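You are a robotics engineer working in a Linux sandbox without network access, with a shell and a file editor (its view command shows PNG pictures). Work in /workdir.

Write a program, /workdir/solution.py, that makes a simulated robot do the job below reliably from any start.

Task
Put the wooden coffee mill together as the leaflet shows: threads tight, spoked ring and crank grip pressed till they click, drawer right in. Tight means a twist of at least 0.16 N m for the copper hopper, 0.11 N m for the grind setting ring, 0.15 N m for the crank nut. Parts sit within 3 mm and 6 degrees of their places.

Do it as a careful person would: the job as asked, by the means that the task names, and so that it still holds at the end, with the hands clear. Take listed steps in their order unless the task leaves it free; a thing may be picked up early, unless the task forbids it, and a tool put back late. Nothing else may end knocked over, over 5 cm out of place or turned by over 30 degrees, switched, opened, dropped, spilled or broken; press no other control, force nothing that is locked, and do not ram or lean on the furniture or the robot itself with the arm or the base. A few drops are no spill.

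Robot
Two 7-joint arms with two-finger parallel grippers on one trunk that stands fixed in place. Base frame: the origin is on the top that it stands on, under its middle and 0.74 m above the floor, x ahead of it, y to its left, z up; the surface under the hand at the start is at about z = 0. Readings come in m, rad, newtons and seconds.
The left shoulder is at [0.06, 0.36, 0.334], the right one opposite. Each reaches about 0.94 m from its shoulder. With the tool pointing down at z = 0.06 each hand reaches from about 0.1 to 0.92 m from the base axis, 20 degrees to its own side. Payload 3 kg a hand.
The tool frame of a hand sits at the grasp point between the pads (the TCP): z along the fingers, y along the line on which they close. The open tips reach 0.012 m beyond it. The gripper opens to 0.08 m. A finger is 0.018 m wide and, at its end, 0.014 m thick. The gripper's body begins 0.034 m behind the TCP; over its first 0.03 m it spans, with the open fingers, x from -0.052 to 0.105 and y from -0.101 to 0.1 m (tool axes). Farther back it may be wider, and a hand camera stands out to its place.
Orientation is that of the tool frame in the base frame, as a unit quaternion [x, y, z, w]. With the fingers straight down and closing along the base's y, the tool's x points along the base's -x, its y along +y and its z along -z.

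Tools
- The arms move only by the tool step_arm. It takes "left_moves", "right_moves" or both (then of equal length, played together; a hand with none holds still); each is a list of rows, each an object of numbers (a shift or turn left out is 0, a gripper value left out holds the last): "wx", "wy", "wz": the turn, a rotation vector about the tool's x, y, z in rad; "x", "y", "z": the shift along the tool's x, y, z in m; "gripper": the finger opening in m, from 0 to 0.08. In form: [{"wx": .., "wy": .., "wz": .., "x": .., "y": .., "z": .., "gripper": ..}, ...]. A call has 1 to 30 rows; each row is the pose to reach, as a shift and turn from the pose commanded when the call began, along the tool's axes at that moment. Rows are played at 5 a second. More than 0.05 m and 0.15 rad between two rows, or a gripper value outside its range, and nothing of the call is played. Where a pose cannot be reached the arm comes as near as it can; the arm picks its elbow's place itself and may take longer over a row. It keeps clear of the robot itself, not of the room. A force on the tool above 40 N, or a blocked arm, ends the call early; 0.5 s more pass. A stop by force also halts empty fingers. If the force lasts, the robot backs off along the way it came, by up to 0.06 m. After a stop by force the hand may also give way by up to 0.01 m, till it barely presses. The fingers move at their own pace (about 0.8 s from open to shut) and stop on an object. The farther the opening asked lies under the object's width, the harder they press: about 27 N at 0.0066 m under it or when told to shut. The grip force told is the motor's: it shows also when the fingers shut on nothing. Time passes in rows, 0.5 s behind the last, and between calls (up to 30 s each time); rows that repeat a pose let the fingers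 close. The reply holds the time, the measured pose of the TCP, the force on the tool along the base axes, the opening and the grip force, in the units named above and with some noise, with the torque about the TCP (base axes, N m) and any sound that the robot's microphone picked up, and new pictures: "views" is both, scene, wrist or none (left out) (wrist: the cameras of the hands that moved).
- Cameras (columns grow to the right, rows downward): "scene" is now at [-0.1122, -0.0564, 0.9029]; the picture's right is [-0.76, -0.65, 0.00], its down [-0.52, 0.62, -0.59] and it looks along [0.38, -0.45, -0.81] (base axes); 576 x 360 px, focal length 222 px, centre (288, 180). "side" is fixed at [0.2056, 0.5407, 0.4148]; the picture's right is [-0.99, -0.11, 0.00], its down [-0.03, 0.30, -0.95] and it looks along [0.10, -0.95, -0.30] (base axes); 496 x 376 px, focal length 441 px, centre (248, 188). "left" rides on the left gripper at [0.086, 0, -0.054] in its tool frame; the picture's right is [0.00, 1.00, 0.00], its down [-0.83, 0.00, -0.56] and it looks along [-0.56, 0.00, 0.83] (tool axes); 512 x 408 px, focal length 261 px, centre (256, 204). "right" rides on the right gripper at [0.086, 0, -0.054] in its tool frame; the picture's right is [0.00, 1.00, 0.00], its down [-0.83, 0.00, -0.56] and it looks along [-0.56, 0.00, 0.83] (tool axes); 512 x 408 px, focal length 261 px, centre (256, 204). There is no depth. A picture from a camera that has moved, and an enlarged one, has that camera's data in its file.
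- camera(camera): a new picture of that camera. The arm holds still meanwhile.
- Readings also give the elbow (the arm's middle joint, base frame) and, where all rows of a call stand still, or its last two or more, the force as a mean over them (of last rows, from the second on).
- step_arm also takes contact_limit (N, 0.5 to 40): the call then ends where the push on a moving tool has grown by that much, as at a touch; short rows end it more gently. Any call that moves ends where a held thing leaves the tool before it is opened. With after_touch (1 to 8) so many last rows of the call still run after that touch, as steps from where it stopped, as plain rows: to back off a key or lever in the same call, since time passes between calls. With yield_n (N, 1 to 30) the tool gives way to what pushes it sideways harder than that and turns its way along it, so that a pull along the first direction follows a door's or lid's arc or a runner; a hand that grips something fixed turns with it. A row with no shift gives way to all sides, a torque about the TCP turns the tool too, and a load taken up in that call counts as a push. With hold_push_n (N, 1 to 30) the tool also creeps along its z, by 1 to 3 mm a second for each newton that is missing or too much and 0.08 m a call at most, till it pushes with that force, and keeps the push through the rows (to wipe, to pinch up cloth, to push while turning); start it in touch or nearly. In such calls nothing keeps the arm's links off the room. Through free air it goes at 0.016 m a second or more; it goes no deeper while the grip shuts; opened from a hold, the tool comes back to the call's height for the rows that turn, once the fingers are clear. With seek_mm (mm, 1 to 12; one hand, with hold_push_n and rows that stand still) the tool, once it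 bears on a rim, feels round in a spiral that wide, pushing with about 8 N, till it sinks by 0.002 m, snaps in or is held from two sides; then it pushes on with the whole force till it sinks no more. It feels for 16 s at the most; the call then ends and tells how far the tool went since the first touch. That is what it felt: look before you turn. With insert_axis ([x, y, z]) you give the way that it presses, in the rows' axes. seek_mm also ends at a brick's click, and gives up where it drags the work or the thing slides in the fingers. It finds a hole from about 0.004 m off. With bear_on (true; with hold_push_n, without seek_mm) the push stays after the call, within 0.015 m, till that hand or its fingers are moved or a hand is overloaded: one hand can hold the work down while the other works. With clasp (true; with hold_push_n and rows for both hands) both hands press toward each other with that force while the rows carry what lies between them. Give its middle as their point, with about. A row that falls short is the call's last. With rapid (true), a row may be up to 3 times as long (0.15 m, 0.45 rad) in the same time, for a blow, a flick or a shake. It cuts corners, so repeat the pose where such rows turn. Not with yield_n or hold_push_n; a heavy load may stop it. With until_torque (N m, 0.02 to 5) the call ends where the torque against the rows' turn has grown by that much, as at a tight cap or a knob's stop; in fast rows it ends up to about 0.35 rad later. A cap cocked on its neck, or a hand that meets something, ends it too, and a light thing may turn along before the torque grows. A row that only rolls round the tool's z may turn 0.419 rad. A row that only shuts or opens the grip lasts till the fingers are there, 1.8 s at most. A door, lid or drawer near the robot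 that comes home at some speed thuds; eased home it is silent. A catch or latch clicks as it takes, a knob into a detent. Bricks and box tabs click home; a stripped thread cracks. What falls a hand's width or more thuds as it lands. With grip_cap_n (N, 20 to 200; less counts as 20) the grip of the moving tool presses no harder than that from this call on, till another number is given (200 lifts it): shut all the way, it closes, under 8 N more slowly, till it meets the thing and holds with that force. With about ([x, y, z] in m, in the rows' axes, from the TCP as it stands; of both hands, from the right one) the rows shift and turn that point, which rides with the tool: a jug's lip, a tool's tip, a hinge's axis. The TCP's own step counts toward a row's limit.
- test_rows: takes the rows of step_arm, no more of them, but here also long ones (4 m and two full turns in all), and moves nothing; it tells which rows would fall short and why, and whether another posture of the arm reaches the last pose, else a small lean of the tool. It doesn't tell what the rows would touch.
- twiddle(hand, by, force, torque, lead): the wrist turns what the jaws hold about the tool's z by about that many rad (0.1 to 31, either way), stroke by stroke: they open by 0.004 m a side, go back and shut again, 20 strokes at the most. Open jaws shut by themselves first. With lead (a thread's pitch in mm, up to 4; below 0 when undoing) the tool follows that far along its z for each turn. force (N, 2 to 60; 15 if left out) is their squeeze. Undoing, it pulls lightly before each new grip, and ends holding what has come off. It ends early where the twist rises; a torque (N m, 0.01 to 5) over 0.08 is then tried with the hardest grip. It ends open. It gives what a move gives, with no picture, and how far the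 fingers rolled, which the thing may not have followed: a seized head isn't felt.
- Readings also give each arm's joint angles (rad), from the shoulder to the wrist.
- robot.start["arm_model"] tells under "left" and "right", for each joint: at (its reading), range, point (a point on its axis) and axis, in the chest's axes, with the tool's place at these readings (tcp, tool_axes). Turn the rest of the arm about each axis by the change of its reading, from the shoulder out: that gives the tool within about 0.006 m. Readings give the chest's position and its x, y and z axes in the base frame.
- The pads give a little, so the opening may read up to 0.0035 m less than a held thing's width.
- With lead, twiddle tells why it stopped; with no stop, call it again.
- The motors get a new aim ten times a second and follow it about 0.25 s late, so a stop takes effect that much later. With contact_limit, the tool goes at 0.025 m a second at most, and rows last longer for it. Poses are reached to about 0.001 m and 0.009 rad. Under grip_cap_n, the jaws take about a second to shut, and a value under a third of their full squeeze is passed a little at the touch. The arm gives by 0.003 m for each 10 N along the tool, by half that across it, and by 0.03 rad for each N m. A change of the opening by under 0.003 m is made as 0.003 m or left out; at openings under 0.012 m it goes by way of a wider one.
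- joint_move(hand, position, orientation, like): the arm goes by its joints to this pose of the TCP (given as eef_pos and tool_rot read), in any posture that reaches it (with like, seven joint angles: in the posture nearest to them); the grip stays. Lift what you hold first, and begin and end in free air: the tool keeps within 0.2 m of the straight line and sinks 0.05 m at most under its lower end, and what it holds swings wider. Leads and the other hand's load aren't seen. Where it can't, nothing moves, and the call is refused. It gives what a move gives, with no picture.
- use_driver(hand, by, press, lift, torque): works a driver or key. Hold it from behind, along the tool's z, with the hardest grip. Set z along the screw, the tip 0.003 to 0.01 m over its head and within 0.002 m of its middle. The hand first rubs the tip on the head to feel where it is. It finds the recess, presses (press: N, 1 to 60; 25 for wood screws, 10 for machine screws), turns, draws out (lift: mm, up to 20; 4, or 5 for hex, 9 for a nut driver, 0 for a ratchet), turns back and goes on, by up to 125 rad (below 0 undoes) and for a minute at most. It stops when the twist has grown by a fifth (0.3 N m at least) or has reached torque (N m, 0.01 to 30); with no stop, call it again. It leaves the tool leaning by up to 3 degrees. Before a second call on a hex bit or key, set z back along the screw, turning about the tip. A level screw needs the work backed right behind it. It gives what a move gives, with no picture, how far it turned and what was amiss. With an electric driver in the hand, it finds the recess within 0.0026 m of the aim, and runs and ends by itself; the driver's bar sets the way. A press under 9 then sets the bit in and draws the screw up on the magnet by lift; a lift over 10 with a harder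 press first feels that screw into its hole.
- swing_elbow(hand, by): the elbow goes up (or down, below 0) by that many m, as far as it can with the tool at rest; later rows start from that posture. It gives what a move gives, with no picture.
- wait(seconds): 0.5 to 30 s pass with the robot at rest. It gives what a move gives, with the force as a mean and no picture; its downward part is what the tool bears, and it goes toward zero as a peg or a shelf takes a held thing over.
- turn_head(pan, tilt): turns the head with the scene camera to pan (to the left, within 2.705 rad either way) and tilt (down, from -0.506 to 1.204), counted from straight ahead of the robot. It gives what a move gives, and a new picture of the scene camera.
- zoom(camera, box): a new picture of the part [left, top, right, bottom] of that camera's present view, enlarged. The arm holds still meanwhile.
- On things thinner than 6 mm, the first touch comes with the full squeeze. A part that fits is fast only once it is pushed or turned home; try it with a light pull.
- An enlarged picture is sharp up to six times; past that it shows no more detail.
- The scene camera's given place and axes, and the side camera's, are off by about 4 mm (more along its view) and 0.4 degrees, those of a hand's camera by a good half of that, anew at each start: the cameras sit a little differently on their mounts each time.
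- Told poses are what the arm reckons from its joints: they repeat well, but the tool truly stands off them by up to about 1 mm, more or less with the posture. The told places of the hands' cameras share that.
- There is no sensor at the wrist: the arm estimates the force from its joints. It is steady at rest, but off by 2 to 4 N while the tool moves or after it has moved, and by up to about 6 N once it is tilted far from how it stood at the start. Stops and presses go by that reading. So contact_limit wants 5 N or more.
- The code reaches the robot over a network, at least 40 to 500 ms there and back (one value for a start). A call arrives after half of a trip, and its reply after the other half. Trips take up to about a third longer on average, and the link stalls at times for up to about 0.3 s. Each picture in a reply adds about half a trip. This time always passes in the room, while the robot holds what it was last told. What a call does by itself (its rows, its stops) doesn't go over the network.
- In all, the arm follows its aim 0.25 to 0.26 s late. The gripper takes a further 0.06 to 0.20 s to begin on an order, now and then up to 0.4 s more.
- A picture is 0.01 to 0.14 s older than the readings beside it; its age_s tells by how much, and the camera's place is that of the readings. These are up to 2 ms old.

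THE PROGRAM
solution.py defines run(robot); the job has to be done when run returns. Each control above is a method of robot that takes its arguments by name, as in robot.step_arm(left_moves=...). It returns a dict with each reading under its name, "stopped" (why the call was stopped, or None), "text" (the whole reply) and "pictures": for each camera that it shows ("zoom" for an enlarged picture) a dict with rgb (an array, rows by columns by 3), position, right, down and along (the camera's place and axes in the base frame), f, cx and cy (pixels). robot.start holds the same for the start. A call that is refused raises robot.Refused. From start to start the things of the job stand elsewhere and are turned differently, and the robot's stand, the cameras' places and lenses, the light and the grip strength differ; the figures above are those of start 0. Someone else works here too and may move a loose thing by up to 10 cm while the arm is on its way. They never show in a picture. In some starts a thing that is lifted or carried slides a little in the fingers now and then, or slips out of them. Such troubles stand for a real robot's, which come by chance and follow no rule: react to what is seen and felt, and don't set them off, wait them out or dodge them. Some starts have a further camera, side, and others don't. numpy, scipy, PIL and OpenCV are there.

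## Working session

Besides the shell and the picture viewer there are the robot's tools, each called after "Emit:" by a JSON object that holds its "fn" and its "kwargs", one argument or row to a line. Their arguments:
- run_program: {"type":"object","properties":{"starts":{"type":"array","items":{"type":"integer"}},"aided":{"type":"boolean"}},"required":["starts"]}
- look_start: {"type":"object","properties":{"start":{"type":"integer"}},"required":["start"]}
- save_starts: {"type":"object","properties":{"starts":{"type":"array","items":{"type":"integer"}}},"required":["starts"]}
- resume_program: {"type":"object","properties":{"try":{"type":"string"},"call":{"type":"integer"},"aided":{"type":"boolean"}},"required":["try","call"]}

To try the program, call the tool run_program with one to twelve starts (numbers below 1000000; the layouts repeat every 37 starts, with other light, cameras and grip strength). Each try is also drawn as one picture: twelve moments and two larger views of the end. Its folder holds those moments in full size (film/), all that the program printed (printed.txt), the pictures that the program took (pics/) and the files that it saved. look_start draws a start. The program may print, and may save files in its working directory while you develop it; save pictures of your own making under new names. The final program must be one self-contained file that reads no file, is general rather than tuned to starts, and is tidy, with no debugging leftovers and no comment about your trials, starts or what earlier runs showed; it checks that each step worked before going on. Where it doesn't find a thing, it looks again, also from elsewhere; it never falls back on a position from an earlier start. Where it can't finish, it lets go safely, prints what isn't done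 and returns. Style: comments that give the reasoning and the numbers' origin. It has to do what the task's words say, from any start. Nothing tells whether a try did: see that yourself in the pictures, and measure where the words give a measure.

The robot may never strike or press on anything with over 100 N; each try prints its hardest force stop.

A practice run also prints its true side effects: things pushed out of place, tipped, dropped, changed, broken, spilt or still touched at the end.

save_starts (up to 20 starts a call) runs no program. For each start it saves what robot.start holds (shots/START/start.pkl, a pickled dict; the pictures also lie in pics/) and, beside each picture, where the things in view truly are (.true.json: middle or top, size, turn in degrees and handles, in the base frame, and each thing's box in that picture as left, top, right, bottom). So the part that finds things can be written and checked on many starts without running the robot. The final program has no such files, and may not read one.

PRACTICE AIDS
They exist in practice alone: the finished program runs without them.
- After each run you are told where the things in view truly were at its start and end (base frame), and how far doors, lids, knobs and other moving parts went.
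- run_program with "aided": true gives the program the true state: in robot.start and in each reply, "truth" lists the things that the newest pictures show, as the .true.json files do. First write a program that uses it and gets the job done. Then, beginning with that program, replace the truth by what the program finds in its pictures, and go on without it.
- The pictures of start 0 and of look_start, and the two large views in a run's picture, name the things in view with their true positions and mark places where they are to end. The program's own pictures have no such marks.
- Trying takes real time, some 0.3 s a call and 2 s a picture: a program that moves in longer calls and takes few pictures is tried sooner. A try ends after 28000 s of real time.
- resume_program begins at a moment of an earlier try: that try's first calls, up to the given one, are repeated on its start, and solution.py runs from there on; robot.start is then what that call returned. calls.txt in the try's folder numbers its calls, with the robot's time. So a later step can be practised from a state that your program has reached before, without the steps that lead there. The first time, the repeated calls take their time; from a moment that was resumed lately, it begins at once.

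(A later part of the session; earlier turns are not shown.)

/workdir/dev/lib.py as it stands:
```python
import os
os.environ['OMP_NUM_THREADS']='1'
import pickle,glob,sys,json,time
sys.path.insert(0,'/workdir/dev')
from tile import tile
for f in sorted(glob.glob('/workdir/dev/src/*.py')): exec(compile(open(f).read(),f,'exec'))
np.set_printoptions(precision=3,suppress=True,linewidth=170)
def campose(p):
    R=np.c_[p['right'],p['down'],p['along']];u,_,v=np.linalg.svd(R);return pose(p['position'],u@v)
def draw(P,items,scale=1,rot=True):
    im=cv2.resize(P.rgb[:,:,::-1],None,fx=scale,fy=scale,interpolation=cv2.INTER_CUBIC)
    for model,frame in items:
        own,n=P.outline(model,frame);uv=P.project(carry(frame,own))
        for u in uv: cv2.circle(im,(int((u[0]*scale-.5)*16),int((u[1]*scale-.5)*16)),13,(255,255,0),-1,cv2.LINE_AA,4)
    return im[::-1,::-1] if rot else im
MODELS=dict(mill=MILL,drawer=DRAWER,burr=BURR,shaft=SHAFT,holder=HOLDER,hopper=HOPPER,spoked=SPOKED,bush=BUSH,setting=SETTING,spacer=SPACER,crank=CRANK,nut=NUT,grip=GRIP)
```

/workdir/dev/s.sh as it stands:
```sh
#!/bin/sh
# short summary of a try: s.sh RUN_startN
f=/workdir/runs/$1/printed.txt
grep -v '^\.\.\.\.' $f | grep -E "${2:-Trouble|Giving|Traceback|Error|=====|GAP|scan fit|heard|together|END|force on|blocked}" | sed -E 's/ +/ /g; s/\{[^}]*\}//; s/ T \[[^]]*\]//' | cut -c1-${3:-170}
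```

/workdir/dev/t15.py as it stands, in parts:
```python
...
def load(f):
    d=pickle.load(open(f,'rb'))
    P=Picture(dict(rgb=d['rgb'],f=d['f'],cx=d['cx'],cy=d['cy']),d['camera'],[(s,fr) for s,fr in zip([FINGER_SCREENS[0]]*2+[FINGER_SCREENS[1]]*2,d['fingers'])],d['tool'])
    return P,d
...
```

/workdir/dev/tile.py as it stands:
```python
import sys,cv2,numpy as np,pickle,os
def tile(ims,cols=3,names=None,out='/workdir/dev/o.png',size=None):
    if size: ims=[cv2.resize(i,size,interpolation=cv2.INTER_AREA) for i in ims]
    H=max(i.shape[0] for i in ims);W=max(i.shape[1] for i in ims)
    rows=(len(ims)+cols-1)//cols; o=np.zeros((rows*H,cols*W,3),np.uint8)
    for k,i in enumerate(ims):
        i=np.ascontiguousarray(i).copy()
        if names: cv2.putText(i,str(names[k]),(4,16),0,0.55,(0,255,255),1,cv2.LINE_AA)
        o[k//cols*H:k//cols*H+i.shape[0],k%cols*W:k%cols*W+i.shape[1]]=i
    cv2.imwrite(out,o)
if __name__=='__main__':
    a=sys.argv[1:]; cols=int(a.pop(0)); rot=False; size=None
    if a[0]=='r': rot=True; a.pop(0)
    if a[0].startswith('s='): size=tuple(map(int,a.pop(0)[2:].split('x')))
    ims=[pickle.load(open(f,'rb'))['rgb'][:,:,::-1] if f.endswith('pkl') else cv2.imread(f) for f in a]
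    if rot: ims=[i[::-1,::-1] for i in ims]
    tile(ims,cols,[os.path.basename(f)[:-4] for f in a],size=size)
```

View /workdir/dev/o.png

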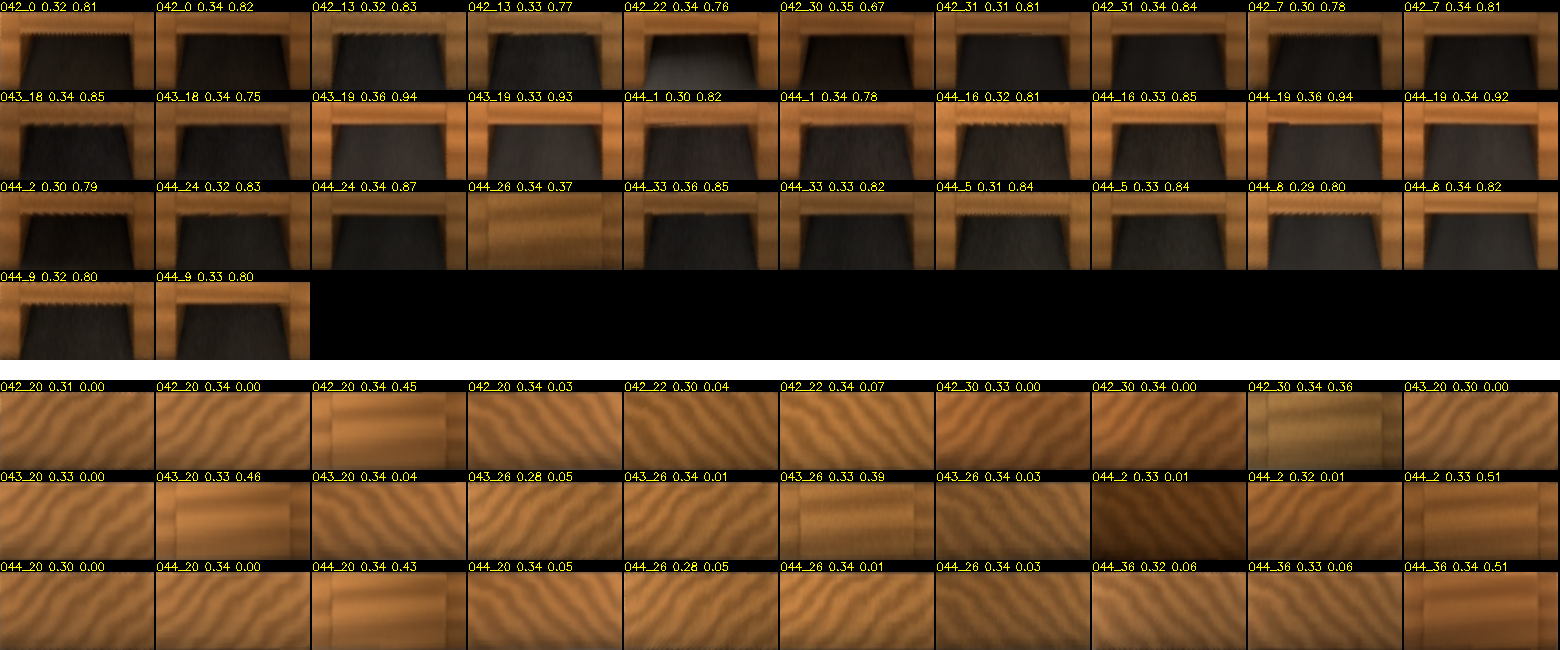

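```bash
cd /workdir; cat > dev/t23.py <<'E'
from lib import *
r={True:[],False:[]}
for f,o,face,ag,s in pickle.load(open('dev/strips.pkl','rb')):
    w=s[...,0]-s[...,2]
    mid=np.median(w[22:46,31:72]); post=np.median(np.c_[w[22:46,3:10],w[22:46,93:100]])
    r[bool(o)].append((mid/post,mid,post))
for k in r: print(k,np.array(sorted(r[k])).T.round(2))
E
timeout 100 python3 dev/t23.py; for n in 19 16 24; do echo "=== $n"; sh dev/s.sh 044_start$n 'Trouble|Giving|Traceback|Error|=====|heard|END|force on|blocked|plan ' 150 | head -70; done
```

```text
True [[0.11 0.12 0.12 0.13 0.13 0.13 0.13 0.13 0.13 0.13 0.14 0.15 0.15 0.16 0.16 0.17 0.17 0.17 0.17 0.17 0.17 0.18 0.19 0.2  0.2  0.22 0.23 0.23 0.24 0.26 0.32 1.01]
 [0.07 0.07 0.08 0.08 0.08 0.09 0.08 0.09 0.08 0.09 0.09 0.09 0.1  0.13 0.13 0.13 0.13 0.12 0.12 0.12 0.12 0.13 0.13 0.14 0.14 0.17 0.16 0.17 0.17 0.18 0.21 0.65]
 [0.6  0.6  0.62 0.6  0.63 0.69 0.64 0.7  0.59 0.64 0.63 0.65 0.66 0.78 0.78 0.78 0.78 0.72 0.68 0.67 0.69 0.71 0.7  0.71 0.71 0.76 0.7  0.75 0.7  0.71 0.67 0.65]]
False [[0.98 0.98 0.99 0.99 0.99 0.99 0.99 0.99 0.99 0.99 0.99 1.   1.   1.   1.   1.   1.   1.   1.   1.   1.   1.01 1.01 1.01 1.01 1.01 1.01 1.01 1.02 1.02]
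 [0.65 0.66 0.66 0.62 0.68 0.64 0.65 0.65 0.62 0.64 0.64 0.61 0.69 0.68 0.68 0.69 0.66 0.7  0.7  0.7  0.61 0.69 0.72 0.68 0.58 0.69 0.7  0.68 0.68 0.68]
 [0.66 0.67 0.67 0.63 0.68 0.64 0.66 0.66 0.62 0.64 0.64 0.61 0.69 0.69 0.69 0.69 0.66 0.7  0.7  0.69 0.6  0.69 0.72 0.67 0.58 0.69 0.69 0.67 0.67 0.67]]
=== 19
[0] ===== survey t 0 real 0
[37] ===== start_drawer drawer t 87 real 327
[37] plan drawer left cost 9.4+6.3 w4 pitch 0 skew 0 in way ['ring burr', 'grind setting ring'] uses [('l', 6.1), ('l', 6.3), ('l', 6.3)] 32.0s
[58] plan drawer left cost 6.3+3.5 w4 pitch 0 skew 0 in way ['grind setting ring'] uses [('l', 3.2), ('l', 3.5), ('l', 3.8)] 28.2s
[75] plan drawer left cost 4.2+1.2 w4 pitch 0 skew 0 in way [] uses [('l', 1.0), ('l', 1.4), ('l', 1.9)] 31.2s
[95] ===== push_drawer drawer t 235 real 613
[115] ===== <lambda> drawer t 281 real 668
[115] ===== put_on ring burr t 281 real 837
[115] plan ring burr right cost 2.3+1.1 w42 pitch 0 skew 0 in way [] uses [('r', 1.1)] 0.6s
[133] ===== put_on burr shaft t 350 real 896
[133] plan burr shaft left cost 1.9+0.7 w8 pitch 0 skew 0 in way [] uses [('l', 0.7), ('r', 1.4)] 1.9s
[155] ===== screw_on copper hopper t 399 real 948
[155] plan copper hopper left cost 2.0+1.1 w59 pitch 40 skew 0 in way [] uses [('l', 1.1), ('r', 1.2)] 4.6s
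[225] ===== put_on spoked ring t 594 real 1217
[225] plan spoked ring right cost 2.5+0.8 w23 pitch 35 skew 0 in way [] uses [('r', 0.8)] 1.5s
[249] step_arm r  [ 400.6 -126.2 147.6] F [-3.8, -5.9, 24.0] w 21.9 | heard: snap
[251] ===== put_on bronze bush t 650 real 1289
[251] plan bronze bush right cost 2.6+1.1 w20 pitch 20 skew 0 in way [] uses [('r', 1.1), ('l', 1.5), ('r', 2.1)] 6.8s
[273] ===== screw_on grind setting ring t 715 real 1446
[273] plan grind setting ring left cost 2.7+1.6 w40 pitch 0 skew 0 in way [] uses [('l', 1.6), ('r', 2.1)] 2.2s
[306] ===== put_on crank spacer t 866 real 1656
[306] plan crank spacer None uses [('l', 1.3), ('r', 1.5), ('l', 1.5)] 8.4s
Trouble: no hand can take the crank spacer to its place. Trying again.
[308] plan crank spacer None uses [('l', 1.3), ('r', 1.5), ('l', 1.5)] 20.9s
Trouble: no hand can take the crank spacer to its place. Trying again.
[331] plan crank spacer None uses [('r', 1.3), ('l', 1.5), ('r', 1.3)] 17.6s
Trouble: no hand can take the crank spacer to its place. Trying again.
[333] plan crank spacer None uses [('r', 1.3), ('l', 1.5), ('r', 1.3)] 21.2s
Trouble: no hand can take the crank spacer to its place. Trying again.
[357] plan crank spacer None uses [('r', 1.3), ('l', 1.6), ('r', 1.3)] 11.6s
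Trouble: no hand can take the crank spacer to its place. Trying again.
[359] plan crank spacer None uses [('r', 1.3), ('l', 1.6), ('r', 1.3)] 10.5s
Trouble: no hand can take the crank spacer to its place. Trying again.
[383] plan crank spacer None uses [('r', 1.6), ('l', 1.6), ('r', 1.8)] 16.8s
Giving up: no hand can take the crank spacer to its place. Not done: crank spacer, crank, crank nut, crank grip.
[388] END real 3038 cpu 687 MB 309
=== 16
[0] ===== survey t 0 real 0
Trouble: the bronze bush is nowhere to be seen. Trying again.
Trouble: the bronze bush is nowhere to be seen. Trying again.
[425] ===== start_drawer drawer t 993 real 2505
[425] plan drawer left cost 5.2+3.6 w74 pitch 15 skew 0 in way ['grind setting ring'] uses [('l', 3.6), ('l', 3.6), ('l', 3.8)] 11.0s
[443] plan drawer left cost 2.7+1.1 w74 pitch 15 skew 0 in way [] uses [('l', 1.1), ('l', 1.1), ('r', 2.4)] 1.0s
Trouble: the drawer slipped out of the fingers. Trying again.
[463] plan drawer left cost 2.9+1.3 w74 pitch 15 skew 0 in way [] uses [('l', 0.9), ('l', 1.3), ('r', 2.4)] 1.2s
[482] ===== push_drawer drawer t 1104 real 2637
[503] ===== <lambda> drawer t 1148 real 2684
[503] ===== put_on ring burr t 1148 real 2686
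[503] plan ring burr left cost 2.3+1.4 w42 pitch 0 skew 0 in way [] uses [('r', 0.9), ('l', 1.4)] 3.8s
[525] ===== put_on burr shaft t 1193 real 2727
[525] plan burr shaft right cost 1.4+0.8 w8 pitch 0 skew 0 in way [] uses [('r', 0.8)] 0.6s
[547] ===== screw_on copper hopper t 1236 real 2769
[547] plan copper hopper right cost 2.4+1.3 w59 pitch 40 skew 0 in way [] uses [('r', 1.3)] 1.6s
Trouble: the copper hopper slipped out of the fingers. Trying again.
[565] plan copper hopper None uses [('r', 1.1), ('l', 1.3), ('r', 1.2)] 24.5s
Trouble: the fingers did not close on the copper hopper. Trying again.
Trouble: the bronze bush is nowhere to be seen. Trying again.
Trouble: the bronze bush is nowhere to be seen. Trying again.
Traceback (most recent call last):
RuntimeError: dev time limit
[1075] END real 4300 cpu 1223 MB 374
=== 24
[0] ===== survey t 0 real 0
[39] ===== start_drawer drawer t 90 real 355
[39] plan drawer right cost 6.0+2.8 w4 pitch 15 skew 0 in way [] uses [('l', 0.8), ('l', 1.1), ('l', 1.5)] 29.4s
Trouble: no way to bring the drawer. Trying again.
[69] plan drawer right cost 6.0+2.8 w4 pitch 15 skew 0 in way [] uses [('l', 1.0), ('l', 1.1), ('l', 1.4)] 29.3s
[97] ===== push_drawer drawer t 250 real 690
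[121] ===== <lambda> drawer t 302 real 744
[121] ===== put_on ring burr t 302 real 749
[121] plan ring burr left cost 2.7+1.4 w42 pitch 0 skew 0 in way [] uses [('r', 1.0), ('l', 1.4)] 4.2s
[134] joint_move l  [ 243.5 -185.3 116.9] F [-1.1, 0.3, 0.2] w 0.0 | heard: thud / stopped (left hand): the held thing left the tool; the commanded po
Trouble: the ring burr slipped out of the fingers. Trying again.
[141] plan ring burr left cost 1.7+1.2 w42 pitch 0 skew 0 in way [] uses [('l', 1.2), ('r', 1.3)] 4.1s
Trouble: the fingers did not close on the ring burr. Trying again.
[177] plan ring burr left cost 2.2+1.7 w42 pitch 0 skew 0 in way [] uses [('r', 1.6), ('l', 1.7)] 1.9s
[196] ===== put_on burr shaft t 459 real 1021
[196] plan burr shaft right cost 1.9+1.4 w8 pitch 0 skew 0 in way [] uses [('r', 1.4)] 0.8s
[215] step_arm r  [ 408.9 -126.5 200.6] F [-2.2, 0.7, 4.7] w 3.8 | stopped in row 1 (right hand): the force on the tool passed its limit at 55 N (the 
Trouble: the burr shaft does not sit in the fingers as it was taken. Trying again.
Trouble: the burr shaft is nowhere to be seen. Trying again.
Trouble: the burr shaft is nowhere to be seen. Trying again.
Trouble: the burr shaft is nowhere to be seen. Trying again.
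Trouble: the burr shaft is nowhere to be seen. Trying again.
Trouble: the burr shaft is nowhere to be seen. Trying again.
Giving up: the burr shaft is nowhere to be seen. Not done: burr shaft, copper hopper, spoked ring, bronze bush, grind setting ring, crank spacer, cran
Traceback (most recent call last):
RuntimeError: dev time limit
[1238] END real 4300 cpu 1013 MB 367
```

```bash
cd /workdir; grep -v '^\.\.\.\.' runs/044_start24/printed.txt | sed -E 's/ +/ /g' | awk '/put_on burr shaft/,/nowhere/' | cut -c1-260 | head -24; sed -n '197,235p' runs/044_start24/calls.txt | cut -c1-150; ls runs/044_start24/pics | awk -F_ '$1>=205 && $1<=235' | grep png | tr '\n' ' '; ls runs/044_start24/*.jpg | awk -F'_c' '$2+0>=200 && $2+0<=235'
```

```text
[196] ===== put_on burr shaft t 459 real 1021
[196] plan burr shaft right cost 1.9+1.4 w8 pitch 0 skew 0 in way [] uses [('r', 1.4)] 0.8s
[204] fit031 burr shaft at [ 436.41 -254.88 3.43] yaw -99.5 tilt 0.7 share 0.83 ERR [-0.2 0.5] along -0.5 side r
[212] fit032 in hand moved [30.19 -0.46 -7.6 ] [ 0.32 18.48 -0.04] [0.53, 0.51, 0.62, 0.59]
[213] fit033 mill at [ 409.28 -133.04 0.06] yaw -89.0 tilt 0.0 share 0.83 ERR [ 0.3 -0. ] along 0.1 side r
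[215] step_arm r {'contact_limit': 7.0} [ 408.9 -126.5 200.6] F [-2.2, 0.7, 4.7] T [-0.22, 0.13, -0.05] w 3.8 | stopped in row 1 (right hand): the force on the tool passed its limit at 55 N (the readings are from after the stop); the commanded pose is now the 
[216] step_arm r {'contact_limit': 7.0} [ 408.6 -126.4 200.7] F [0.6, 1.1, 0.6] T [-0.17, 0.22, 0.1] w 3.8 | stopped in row 5 (right hand): touch
[218] step_arm r {'contact_limit': 7.0} [ 409.4 -135. 191.1] F [0.1, -0.1, -1.2] T [-0.22, 0.12, 0.05] w 3.8 | stopped in row 19 (right hand): touch
[219] step_arm r {'contact_limit': 7.0} [ 409.5 -134.8 191. ] F [0.0, 0.4, -1.6] T [-0.31, 0.1, 0.03] w 3.8 | stopped in row 5 (right hand): touch
[222] fit034 in hand moved [0. 0. 0.] [0. 0. 0.] [0.52, 0.58, 0.41, 0.44]
Trouble: the burr shaft does not sit in the fingers as it was taken. Trying again.
[229] step_arm r {'contact_limit': 7.0} [ 443. -285.8 140.9] F [1.2, 0.3, 1.3] T [-0.13, 0.19, -0.04] w 3.8 | stopped in row 1 (right hand): touch
[230] step_arm r {'contact_limit': 7.0} [ 443.1 -285.6 140.9] F [2.5, 0.1, 0.3] T [-0.07, 0.26, -0.05] w 3.8 | stopped in row 5 (right hand): touch
[236] scan fit035 right shaft 0.38 | missing ['burr shaft'] 0s
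[242] scan fit036 right shaft 0.00 | missing ['burr shaft'] 0s
[251] scan fit037 left shaft 0.00 | missing ['burr shaft'] 0s
[258] scan fit038 right shaft 0.00 | missing ['burr shaft'] 0s
[261] scan fit039 right shaft 0.00 | missing ['burr shaft'] 0s
[266] scan fit040 left shaft 0.00 | missing ['burr shaft'] 0s
[270] scan fit041 left shaft 0.00 | missing ['burr shaft'] 0s
[273] scan fit042 left shaft 0.00 | missing ['burr shaft'] 0s
[278] scan fit043 left shaft 0.00 | missing ['burr shaft'] 0s
[284] scan fit044 right shaft 0.00 | missing ['burr shaft'] 0s
[287] scan fit045 right shaft 0.00 | missing ['burr shaft'] 0s
197 461.5 s joint_move
198 463.5 s joint_move
199 465.8 s joint_move
200 468.1 s step_arm
201 471.4 s joint_move
202 473.1 s joint_move
203 474.4 s wait
204 474.7 s zoom
205 476.3 s step_arm
206 479.2 s step_arm
207 480.7 s step_arm
208 482.7 s step_arm
209 484.3 s joint_move
210 485.9 s joint_move
211 487.2 s wait
212 487.5 s zoom
213 488.8 s zoom
214 493.0 s step_arm
215 494.1 s step_arm
216 496.1 s step_arm
217 497.1 s step_arm
218 501.9 s step_arm
219 503.6 s step_arm
220 504.7 s step_arm
221 506.0 s wait
222 506.4 s zoom
223 507.6 s camera
224 508.1 s camera
225 509.3 s step_arm
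226 511.7 s joint_move
227 513.0 s joint_move
228 514.2 s step_arm
229 515.5 s step_arm
230 517.5 s step_arm
231 518.7 s step_arm
232 520.2 s step_arm
233 522.0 s step_arm
234 525.0 s joint_move
235 526.4 s wait
209_zoom.png 210_zoom.png 213_zoom.png 214_zoom.png 219_zoom.png 227_zoom.png 228_zoom.png runs/044_start24/fit031_c204.jpg
runs/044_start24/fit032_c212.jpg
runs/044_start24/fit033_c213.jpg
runs/044_start24/fit034_c222.jpg
```

```bash
cd /workdir; cat dev/src/30_arm.py
```

```text
# --------------------------------------------------------------------------------------
# The arms. The controller knows nothing of the room, and a wall stands beside the right
# arm, so every move is first played through on a model made of balls.
# --------------------------------------------------------------------------------------
# Points on the seven joint axes and the TCP with all joints at zero, from the shoulder:
# robot.start["arm_model"] turned back to zero. Joints 1, 3, 5, 7 turn about z, the rest
# about y; the left arm counts its z joints the other way round.
JOINT_POINTS = np.array([[0, 0, 0], [0, 0, 0], [0, 0, .316], [.0825, 0, .316], [0, 0, .7],
                         [0, 0, .7], [-.088, 0, .807], [-.088, 0, .907]])


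def both_sides(balls):
    """The balls (x, y, z, radius, ...) and their mirror images in y."""
    return balls + [(x, -y, *rest) for x, y, *rest in balls if y]


# (x, y, z, radius, joint that carries it), in the same zero posture.
LINK_BALLS = np.array(both_sides([
    (0, .065, 0, .065, 0), (0, 0, .09, .068, 1), (0, 0, .16, .064, 1), (0, 0, .23, .064, 2),
    (.045, .03, .28, .06, 2), (.0825, .052, .316, .062, 2), (.04, .03, .365, .06, 3),
    (0, 0, .41, .062, 3), (0, 0, .47, .06, 4), (0, .04, .53, .052, 4), (0, .07, .59, .044, 4),
    (0, .075, .645, .044, 4), (0, .072, .7, .058, 4), (0, 0, .7, .058, 5),
    (-.045, .03, .7, .052, 5), (-.088, .02, .675, .054, 5), (-.088, 0, .725, .05, 5)]))
UPPER_ARM, WRIST = LINK_BALLS[:, 4] < 2, LINK_BALLS[:, 4] > 3
# What the controller keeps the hands out of round an arm's base, as found with test_rows: a post
# and a foot, from under the shoulder with y towards the robot's middle. These radii are 8 mm
# less, since a posture is planned with 10 mm to spare.
BASE_BALLS = np.array([(.005, .006, z, .09) for z in np.linspace(.01, .25, 9)] + [(-.069, .021, .075, .112)])
# The gripper in its tool frame, outlined in side views: flange, body, a box on its -x
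# side, and the camera on its stalk.
HAND_BALLS = np.array(both_sides(
    [(0, 0, -.135, .048), (0, .065, -.118, .032), (0, .085, -.095, .022)]
    + [(0, y, -.054, .021) for y in np.linspace(0, .084, 8)]
    + [(0, y, -.08, .03) for y in np.linspace(0, .075, 4)]
    + [(-.037, .008, -.056, .019), (-.037, .008, -.074, .019), (.045, 0, -.092, .01),
       (.063, 0, -.083, .01), (.094, .005, -.067, .021)]))
# A finger, with y counted from its pad's face.
FINGER_BALLS = np.array([(x, .007, z, .0068) for x in (-.0035, .0035) for z in (.0055, -.003)]
                        + [(0, .014, -.014, .01), (0, .017, -.026, .011)])
FINGER_TIP, FINGER_THICKNESS = 0.012, 0.014
OPEN = 0.08

ROW_SHIFT, ROW_TURN, MAX_ROWS = 0.04, 0.13, 30   # a little under what step_arm allows
JOINT_MARGIN = 0.06      # nearer to a limit the controller starts to swing the elbow out
# One arm waits with its hand high in front of its shoulder while the other works.
REST = np.array([0, -0.9, 0, 2.2, 0, 1.3, 0])
TRAVEL_GAP = 0.02        # room kept round arm and load on the way
LOAD_CEILING = 0.33      # no part has to be carried higher to get over the shaft
HAND_CEILING = 0.75      # an empty hand stays under the robot's head, and before its post


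class Arm:
    def __init__(self, cell, side):
        self.cell, self.side = cell, side
        model = cell.robot.start["arm_model"][side]
        self.shoulder = np.array(model["point"][0]) + cell.robot.start["chest position"]
        self.sign = np.where(np.arange(7) % 2, 1, np.sign(model["axis"][0][2]))
        self.low, self.high = np.array(model["range"]).T
        self.base = BASE_BALLS * (1, -np.sign(self.shoulder[1]), 1, 1) + (*self.shoulder[:2], 0, 0)
        self.command = self.tool
        self.load = None          # the Thing in the fingers
        self.in_hand = None       # its pose in the tool frame
        self.hold = None          # how it was taken
        self.grasp = None         # the way by which it was taken
        self.way_in = []          # the first two poses of the straight way that the hand is on
        self.random = np.random.default_rng(0)

    # ---- readings ----
    def reading(self, name):
        return np.array(self.cell.reply[f"{self.side}_{name}"])

    @property
    def joints(self):
        return self.reading("joint angles")

    @property
    def tool(self):
        return pose(self.reading("eef_pos"), Rotation.from_quat(self.reading("tool_rot")).as_matrix())

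    @property
    def width(self):
        return float(self.reading("width"))

    @property
    def other(self):
        return next(arm for arm in self.cell.arms if arm is not self)

    # ---- kinematics ----
    def frames(self, joints):
        """Rotations and places of the seven joints and the tool, for an array of postures."""
        angles = np.asarray(joints) * self.sign
        rot, place = np.eye(3), np.broadcast_to(self.shoulder, angles.shape[:-1] + (3,))
        rots, places = [], []
        for k in range(7):
            rot = rot @ turn(1 if k % 2 else 2, angles[..., k])
            rots.append(rot)
            places.append(place)
            place = place + rot @ (JOINT_POINTS[k + 1] - JOINT_POINTS[k])
        return np.stack(rots + [rot], -3), np.stack(places + [place], -2)

    def tool_at(self, joints):
        rots, places = self.frames(joints)
        return pose(places[7], rots[7])

    def slack(self, joints):
        """How far the joint nearest to a limit is from it."""
        return np.minimum(joints - self.low, self.high - joints).min(-1)

    def postures(self, tool, count=120):
        """All postures that reach a pose, sampled along the last joint (closed form)."""
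        q7 = np.linspace(self.low[6], self.high[6], count) * self.sign[6]
        rot6 = tool[:3, :3] @ turn(2, -q7)
        wrist = tool[:3, 3] - self.shoulder - rot6 @ (JOINT_POINTS[7] - JOINT_POINTS[5])
        upper, fore = JOINT_POINTS[3], JOINT_POINTS[5] - JOINT_POINTS[3]
        bend = (norm(wrist) ** 2 - upper @ upper - fore @ fore) / (2 * norm(upper) * norm(fore))
        q7, rot6, wrist, bend = (a[abs(bend) < 1] for a in (q7, rot6, wrist, bend))
        q4 = np.arccos(bend) + np.arctan2(upper[0], upper[2]) - np.arctan2(fore[0], fore[2])
        # The line from shoulder to wrist, as forearm and wrist see it, gives joints 5 and 6.
        seen4 = turn(1, -q4) @ upper + fore
        seen6 = np.einsum("nji,nj->ni", rot6, wrist)
        ratio = seen4[:, 2] / np.hypot(seen6[:, 0], seen6[:, 2])
        found = []
        for flip6, flip2 in itertools.product((1, -1), repeat=2):
            q6 = flip6 * np.arccos(np.clip(ratio, -1, 1)) - np.arctan2(seen6[:, 0], seen6[:, 2])
            seen5 = np.einsum("nij,nj->ni", turn(1, q6), seen6)
            q5 = np.arctan2(seen4[:, 1], seen4[:, 0]) - np.arctan2(seen5[:, 1], seen5[:, 0])
            rot3 = rot6 @ turn(1, -q6) @ turn(2, -q5) @ turn(1, -q4)
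            q1 = np.arctan2(flip2 * rot3[:, 1, 2], flip2 * rot3[:, 0, 2])
            q2 = flip2 * np.arccos(np.clip(rot3[:, 2, 2], -1, 1))
            q3 = np.arctan2(flip2 * rot3[:, 2, 1], -flip2 * rot3[:, 2, 0])
            middle6 = (self.low[5] + self.high[5]) / 2
            joints = np.c_[q1, q2, q3, q4, wrap(q5), wrap(q6 - middle6) + middle6, q7]
            found.append((joints * self.sign)[abs(ratio) < 1])
        joints = np.vstack(found)
        return joints[self.slack(joints) > JOINT_MARGIN]

    def follow(self, joints, tools):
        """The postures that step_arm goes through: it takes the smallest joint steps.

        Works on several first postures at once. Gives (poses, postures, 7), and for each
        first posture whether the way stays reachable and off the joint limits."""
        joints, way = np.atleast_2d(joints), []
        good = np.ones(len(joints), bool)
        for tool in tools:
            before = joints
            for _ in range(2):
                rots, places = self.frames(joints)
                axes = np.where((np.arange(7) % 2)[:, None], rots[:, :7, :, 1], rots[:, :7, :, 2])
                jacobian = np.concatenate([np.cross(axes, places[:, 7:] - places[:, :7]), axes], 2)
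                jacobian *= self.sign[:, None]
                spin = np.cross(rots[:, 7], tool[:3, :3], axisa=1, axisb=0).sum(1) / 2
                error = np.c_[tool[:3, 3] - places[:, 7], spin]
                gram = jacobian.transpose(0, 2, 1) @ jacobian + 1e-5 * np.eye(6)
                joints = joints + (jacobian @ np.linalg.solve(gram, error[..., None]))[..., 0]
            good &= (norm(error) < 0.004) & (abs(joints - before).max(1) < 0.25)
            good &= self.slack(joints) > JOINT_MARGIN / 2
            way.append(joints)
        return np.array(way), good

    # ---- room ----
    def hand_balls(self, opening, loaded=True):
        fingers = FINGER_BALLS + (0, opening / 2, 0, 0)
        balls = [HAND_BALLS, fingers, fingers * (1, -1, 1, 1)]
        if loaded and self.load is not None:
            own = self.load.model.balls
            balls.append(np.c_[carry(self.in_hand, own[:, :3]), own[:, 3]])
        return np.vstack(balls)

    def balls(self, joints, hand):
        """Centres of the link balls and of the hand's balls for an array of postures."""
        rots, places = self.frames(joints)
        owner = LINK_BALLS[:, 4].astype(int)
        links = places[..., owner, :] + np.einsum("...nij,nj->...ni", rots[..., owner, :, :],
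                                                  LINK_BALLS[:, :3] - JOINT_POINTS[owner])
        return links, places[..., 7:, :] + hand[:, :3] @ np.swapaxes(rots[..., 7, :, :], -1, -2)

    def link_gap(self, joints, blocks, other_joints, opening):
        """Room between the links and the obstacles, and between the hand and the robot."""
        hand, bare = self.hand_balls(opening), self.hand_balls(opening, loaded=False)
        links, tips = self.balls(joints, hand)
        radii = LINK_BALLS[:, 3]
        gap = (blocks.distance(links[..., ~UPPER_ARM, :]) - radii[~UPPER_ARM]).min(-1)
        far_hand, bases = self.other.hand_balls(OPEN), np.vstack([self.base, self.other.base])
        # The controller takes the camera and the wrist for slimmer than these balls are.
        pairs = [(tips, hand[:, 3], links[..., UPPER_ARM, :], radii[UPPER_ARM]),
                 (links[..., WRIST, :], radii[WRIST] - 0.018, links[..., UPPER_ARM, :], radii[UPPER_ARM]),
                 (tips[..., :len(bare), :], bare[:, 3] - 0.013 * (bare[:, 0] > 0.04), bases[:, :3], bases[:, 3]),
                 (np.concatenate([links, tips], -2), np.r_[radii, hand[:, 3]],
                  np.vstack(self.other.balls(other_joints, far_hand)), np.r_[radii, far_hand[:, 3]])]
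        for mine, my_radii, theirs, their_radii in pairs:
            square = ((mine ** 2).sum(-1)[..., :, None] + (theirs ** 2).sum(-1)[..., None, :]
                      - 2 * mine @ np.swapaxes(theirs, -1, -2))
            apart = np.sqrt(np.maximum(square, 0)) - my_radii[:, None] - their_radii
            gap = np.minimum(gap, apart.min((-1, -2)))
        return gap

    def travel_gaps(self, joints, blocks):
        """Room round the links and round the hand, and within the space that a travelling hand keeps to."""
        hand = self.hand_balls(self.width)
        tips = self.balls(joints, hand)[1]
        return np.stack([self.link_gap(joints, blocks, self.other.joints, self.width),
                         (blocks.distance(tips) - hand[:, 3]).min(-1),
                         (tips[..., 2] - hand[:, 3]).min(-1) - self.cell.floor + TRAVEL_GAP,
                         (LOAD_CEILING if self.load else HAND_CEILING) - tips[..., -1, 2] + TRAVEL_GAP,
                         tips[..., -1, 0] + 0.05], -1)

    # ---- straight moves ----
    def play(self, tools, opening=None, **options):
        """Plays poses as step_arm rows; opening is one value or one for each pose."""
        rows = []
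        for tool, gap in zip(tools, np.broadcast_to(opening, len(tools))):
            step = inverse(self.command) @ tool
            values = np.r_[step[:3, 3], rotvec_of(step[:3, :3])].round(6)
            rows.append(dict(zip(("x", "y", "z", "wx", "wy", "wz"), values.tolist())))
            if gap is not None:
                rows[-1]["gripper"] = float(np.clip(gap, 0, OPEN))
        reply = self.cell.call("step_arm", **{f"{self.side}_moves": rows}, **options)
        self.expect(tools[-1], reply["stopped"])
        return reply

    def expect(self, command, stopped=False):
        """Keeps track of the commanded pose, from which rows count.

        Each move lands up to half a millimetre off at random; counting from the reading
        instead would add the last move's error to the next."""
        error = inverse(command) @ self.tool
        self.command = command.copy()
        if stopped or norm(error[:3, 3]) > 4 * MM:
            self.command[:3, 3] = self.tool[:3, 3]
        if norm(rotvec_of(error[:3, :3])) > 0.02:
            self.command[:3, :3] = self.tool[:3, :3]
        if self.load and (self.width < self.hold.least or "left the tool" in self.cell.reply["text"]):
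            thing, self.load = self.load, None
            thing.lose(self.tool[:3, 3])
            raise Trouble(f"the {thing} slipped out of the fingers")

    def line(self, tool, step=ROW_SHIFT, opening=None, **options):
        """Goes straight to a pose; tells whether it got there without a stop."""
        tools = between(self.command, tool, step, ROW_TURN)
        return not any(self.play(tools[k:k + MAX_ROWS], opening, **options)["stopped"]
                       for k in range(0, len(tools), MAX_ROWS))

    def rise(self, height, step=ROW_SHIFT):
        return self.line(shifted(self.command, height * UP), step)

    def short_of(self, tool, distance):
        """The pose that lies so far before a pose, on the straight way that the hand is on."""
        return shifted(tool, distance * unit((self.way_in[0] - self.way_in[1])[:3, 3]))

    def back_off(self):
        """Draws the hand back as far as where its straight way began."""
        if len(self.way_in) == 2:
            left = (self.way_in[0] - self.command)[:3, 3] @ self.short_of(np.eye(4), 1)[:3, 3]
            if left > 2 * MM:
                self.line(self.short_of(self.command, left), 0.015)

    def fingers(self, opening, **options):
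        return self.play([self.command], opening, **options)

    def putting(self, point, place):
        """The command that brings a point of the load to a place without turning the tool.

        The tool's turn is a little off, too, but stays as it is while none is asked for."""
        return pose(place - self.tool[:3, :3] @ carry(self.in_hand, point), self.command[:3, :3])

    # ---- travel ----
    def route(self, goal, blocks):
        """Postures between which straight joint moves keep clear, or None."""
        start = self.joints
        ends = np.array([start, goal])
        end_gaps = self.travel_gaps(ends, blocks) - 0.002

        def free_part(a, b):
            way = np.linspace(a, b, int(abs(b - a).max() / 0.04) + 2)
            # A move may begin or end nearer to things than it should pass them.
            wanted = (end_gaps + 0.03 * norm(way[:, None] - ends)[..., None]).min(1)
            short = self.travel_gaps(way, blocks) < np.minimum(wanted, TRAVEL_GAP)
            blocked = np.flatnonzero(short.any(1))
            return (True, b) if not len(blocked) else (False, way[max(blocked[0] - 3, 0)])

        def raised(joints):
            tool = self.tool_at(joints)
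            for height in (0.05, 0.1, 0.16):
                way, good = self.follow(joints, between(tool, shifted(tool, height * UP), 0.02, 1))
                if good[0]:
                    yield [way[-1, 0]]

        def tool_path(way):
            places = self.frames(np.linspace(way[:-1], way[1:], 8))[1][..., 7, :]
            return norm(np.diff(places, axis=0)).sum()

        # Mostly the straight way will do, or one that begins or ends with a lift.
        simple = [[start] + first + last + [goal]
                  for first, last in itertools.product([[], *raised(start)], [[], *raised(goal)])]
        for way in sorted(simple, key=tool_path):
            if all(free_part(a, b)[0] for a, b in zip(way, way[1:])):
                return way[1:]
        found = list(filter(None, (self.grown_route(start, goal, free_part) for _ in range(3))))
        return min(found, key=tool_path)[1:] if found else None

    def grown_route(self, start, goal, free_part):
        """Grows random trees of free moves from both ends till they meet."""
        trees = [[(start, None)], [(goal, None)]]
        for attempt in range(600):
            spread = 0.3 + attempt / 300
            aim = start + (goal - start) * self.random.random() + self.random.normal(0, spread, 7)
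            aim = np.clip(aim, self.low + 0.16, self.high - 0.16)
            tips = {}
            for k in (attempt % 2, 1 - attempt % 2):
                near = min(trees[k], key=lambda node: norm(node[0] - aim))
                met, aim = free_part(near[0], aim)
                tips[k] = (aim, near)
                if norm(aim - near[0]) > 0.1:
                    trees[k].append(tips[k])
            if met:
                break
        else:
            return None
        halves = [[], []]
        for k, node in tips.items():
            while node:
                halves[k].append(node[0])
                node = node[1]
        way = halves[0][::-1] + halves[1][1:]
        for _ in range(40):      # cut corners
            if len(way) > 2:
                k = self.random.integers(1, len(way) - 1)
                nearer = (way[k - 1] + way[k + 1]) / 2
                nearer = nearer + (way[k] - nearer) * self.random.uniform(0.3, 0.9)
                if free_part(way[k - 1], way[k + 1])[0]:
                    del way[k]
                elif free_part(way[k - 1], nearer)[0] and free_part(nearer, way[k + 1])[0]:
                    way[k] = nearer
        return way

    def joint_line(self, goal):
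        """A straight move in the joints, in pieces that joint_move takes as they are."""
        start = self.joints
        places = self.frames(np.linspace(start, goal, 15))[1][:, 7]
        bulge = norm(places - np.linspace(places[0], places[-1], 15)).max()
        if bulge > 0.12 or places[:, 2].min() < min(places[0, 2], places[-1, 2]) - 0.03:
            return self.joint_line((start + goal) / 2) and self.joint_line(goal)
        tool = self.tool_at(goal)
        try:
            reply = self.cell.call("joint_move", hand=self.side, position=tool[:3, 3].tolist(),
                                   orientation=Rotation.from_matrix(tool[:3, :3]).as_quat().tolist(),
                                   like=goal.tolist())
        except self.cell.robot.Refused:
            if abs(goal - start).max() > 0.3:
                return self.joint_line((start + goal) / 2) and self.joint_line(goal)
            # Over so short a way the elbow stays near its planned place with rows as well.
            return self.line(tool) and norm(self.tool[:3, 3] - tool[:3, 3]) < 4 * MM
        self.expect(tool, reply["stopped"])
        return not reply["stopped"]

    def travel(self, goal):
        """Goes to a posture through free air."""
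        way = self.route(goal, self.cell.blocks())
        if way is None:
            raise NoWay(f"no free way for the {self.side} arm")
        self.way_in = []
        for joints in way:
            if not self.joint_line(joints):
                raise Trouble(f"the {self.side} arm was stopped on its way")

    def park(self):
        if abs(self.joints - REST).max() > 0.1:
            self.travel(REST)

    def strain(self, joints):
        """A cost for postures: near a limit, twisted, or with the elbow hanging out."""
        near_limit = np.maximum(0.3 - np.minimum(joints - self.low, self.high - joints), 0)
        elbow = self.frames(joints)[1][..., 3, 2]
        return (8 * (near_limit ** 2).sum(-1) / 0.3 + 0.25 * abs(joints[..., [0, 2, 4]]).sum(-1)
                + 6 * np.maximum(0.52 - elbow, 0))

    def best_posture(self, tools, opening, blocks, other_joints):
        """The cheapest posture at the first pose from which step_arm can go through the rest.

        Gives (cost, posture), or None."""
        # The last pose is mostly the hardest to reach, so the search runs backwards from it.
        joints = self.postures(tools[-1])
        if len(joints):
            joints = joints[self.link_gap(joints, blocks, other_joints, opening) > TRAVEL_GAP / 2]
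        if not len(joints):
            return None
        joints = joints[np.argsort(self.strain(joints))][:60]
        joints = joints[::1 + len(joints) // 16]
        way, good = self.follow(joints, along(tools[::-1], 0.015, 0.1))
        if not good.any():
            return None
        way = way[:, good]
        gap = self.link_gap(way[::-3], blocks, other_joints, opening).min(0)
        cost = (self.strain(way).max(0) + 0.25 * norm(way[-1] - self.joints)
                + 30 * np.maximum(0.04 - gap, 0))
        cost[gap < TRAVEL_GAP / 2] = np.inf
        best = np.argmin(cost)
        return (cost[best], way[-1, best]) if np.isfinite(cost[best]) else None
```

```bash
cd /workdir; R=runs/044_start24; python3 dev/tile.py 3 $R/fit031_c204.jpg $R/fit032_c212.jpg $R/fit033_c213.jpg $R/fit034_c222.jpg $R/fit035*.jpg $R/pics/213_zoom.png; ls $R/pics | grep png | sed -n '20,60p' | tr '\n' ' '
```

```text
039_zoom.png 040_zoom.png 044_zoom.png 045_zoom.png 049_zoom.png 059_zoom.png 066_zoom.png 072_scene.png 073_right.png 088_zoom.png 096_zoom.png 1001_zoom.png 1007_zoom.png 1010_zoom.png 1019_zoom.png 1027_zoom.png 1030_zoom.png 1033_zoom.png 1039_zoom.png 103_zoom.png 1044_zoom.png 1053_zoom.png 1057_zoom.png 1063_zoom.png 1066_zoom.png 1069_zoom.png 1077_zoom.png 1082_zoom.png 1090_zoom.png 1098_zoom.png 1102_zoom.png 1110_zoom.png 1114_zoom.png 1117_zoom.png 1123_zoom.png 1127_zoom.png 1131_zoom.png 1135_zoom.png 1142_zoom.png 1148_zoom.png 1156_zoom.png 
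```

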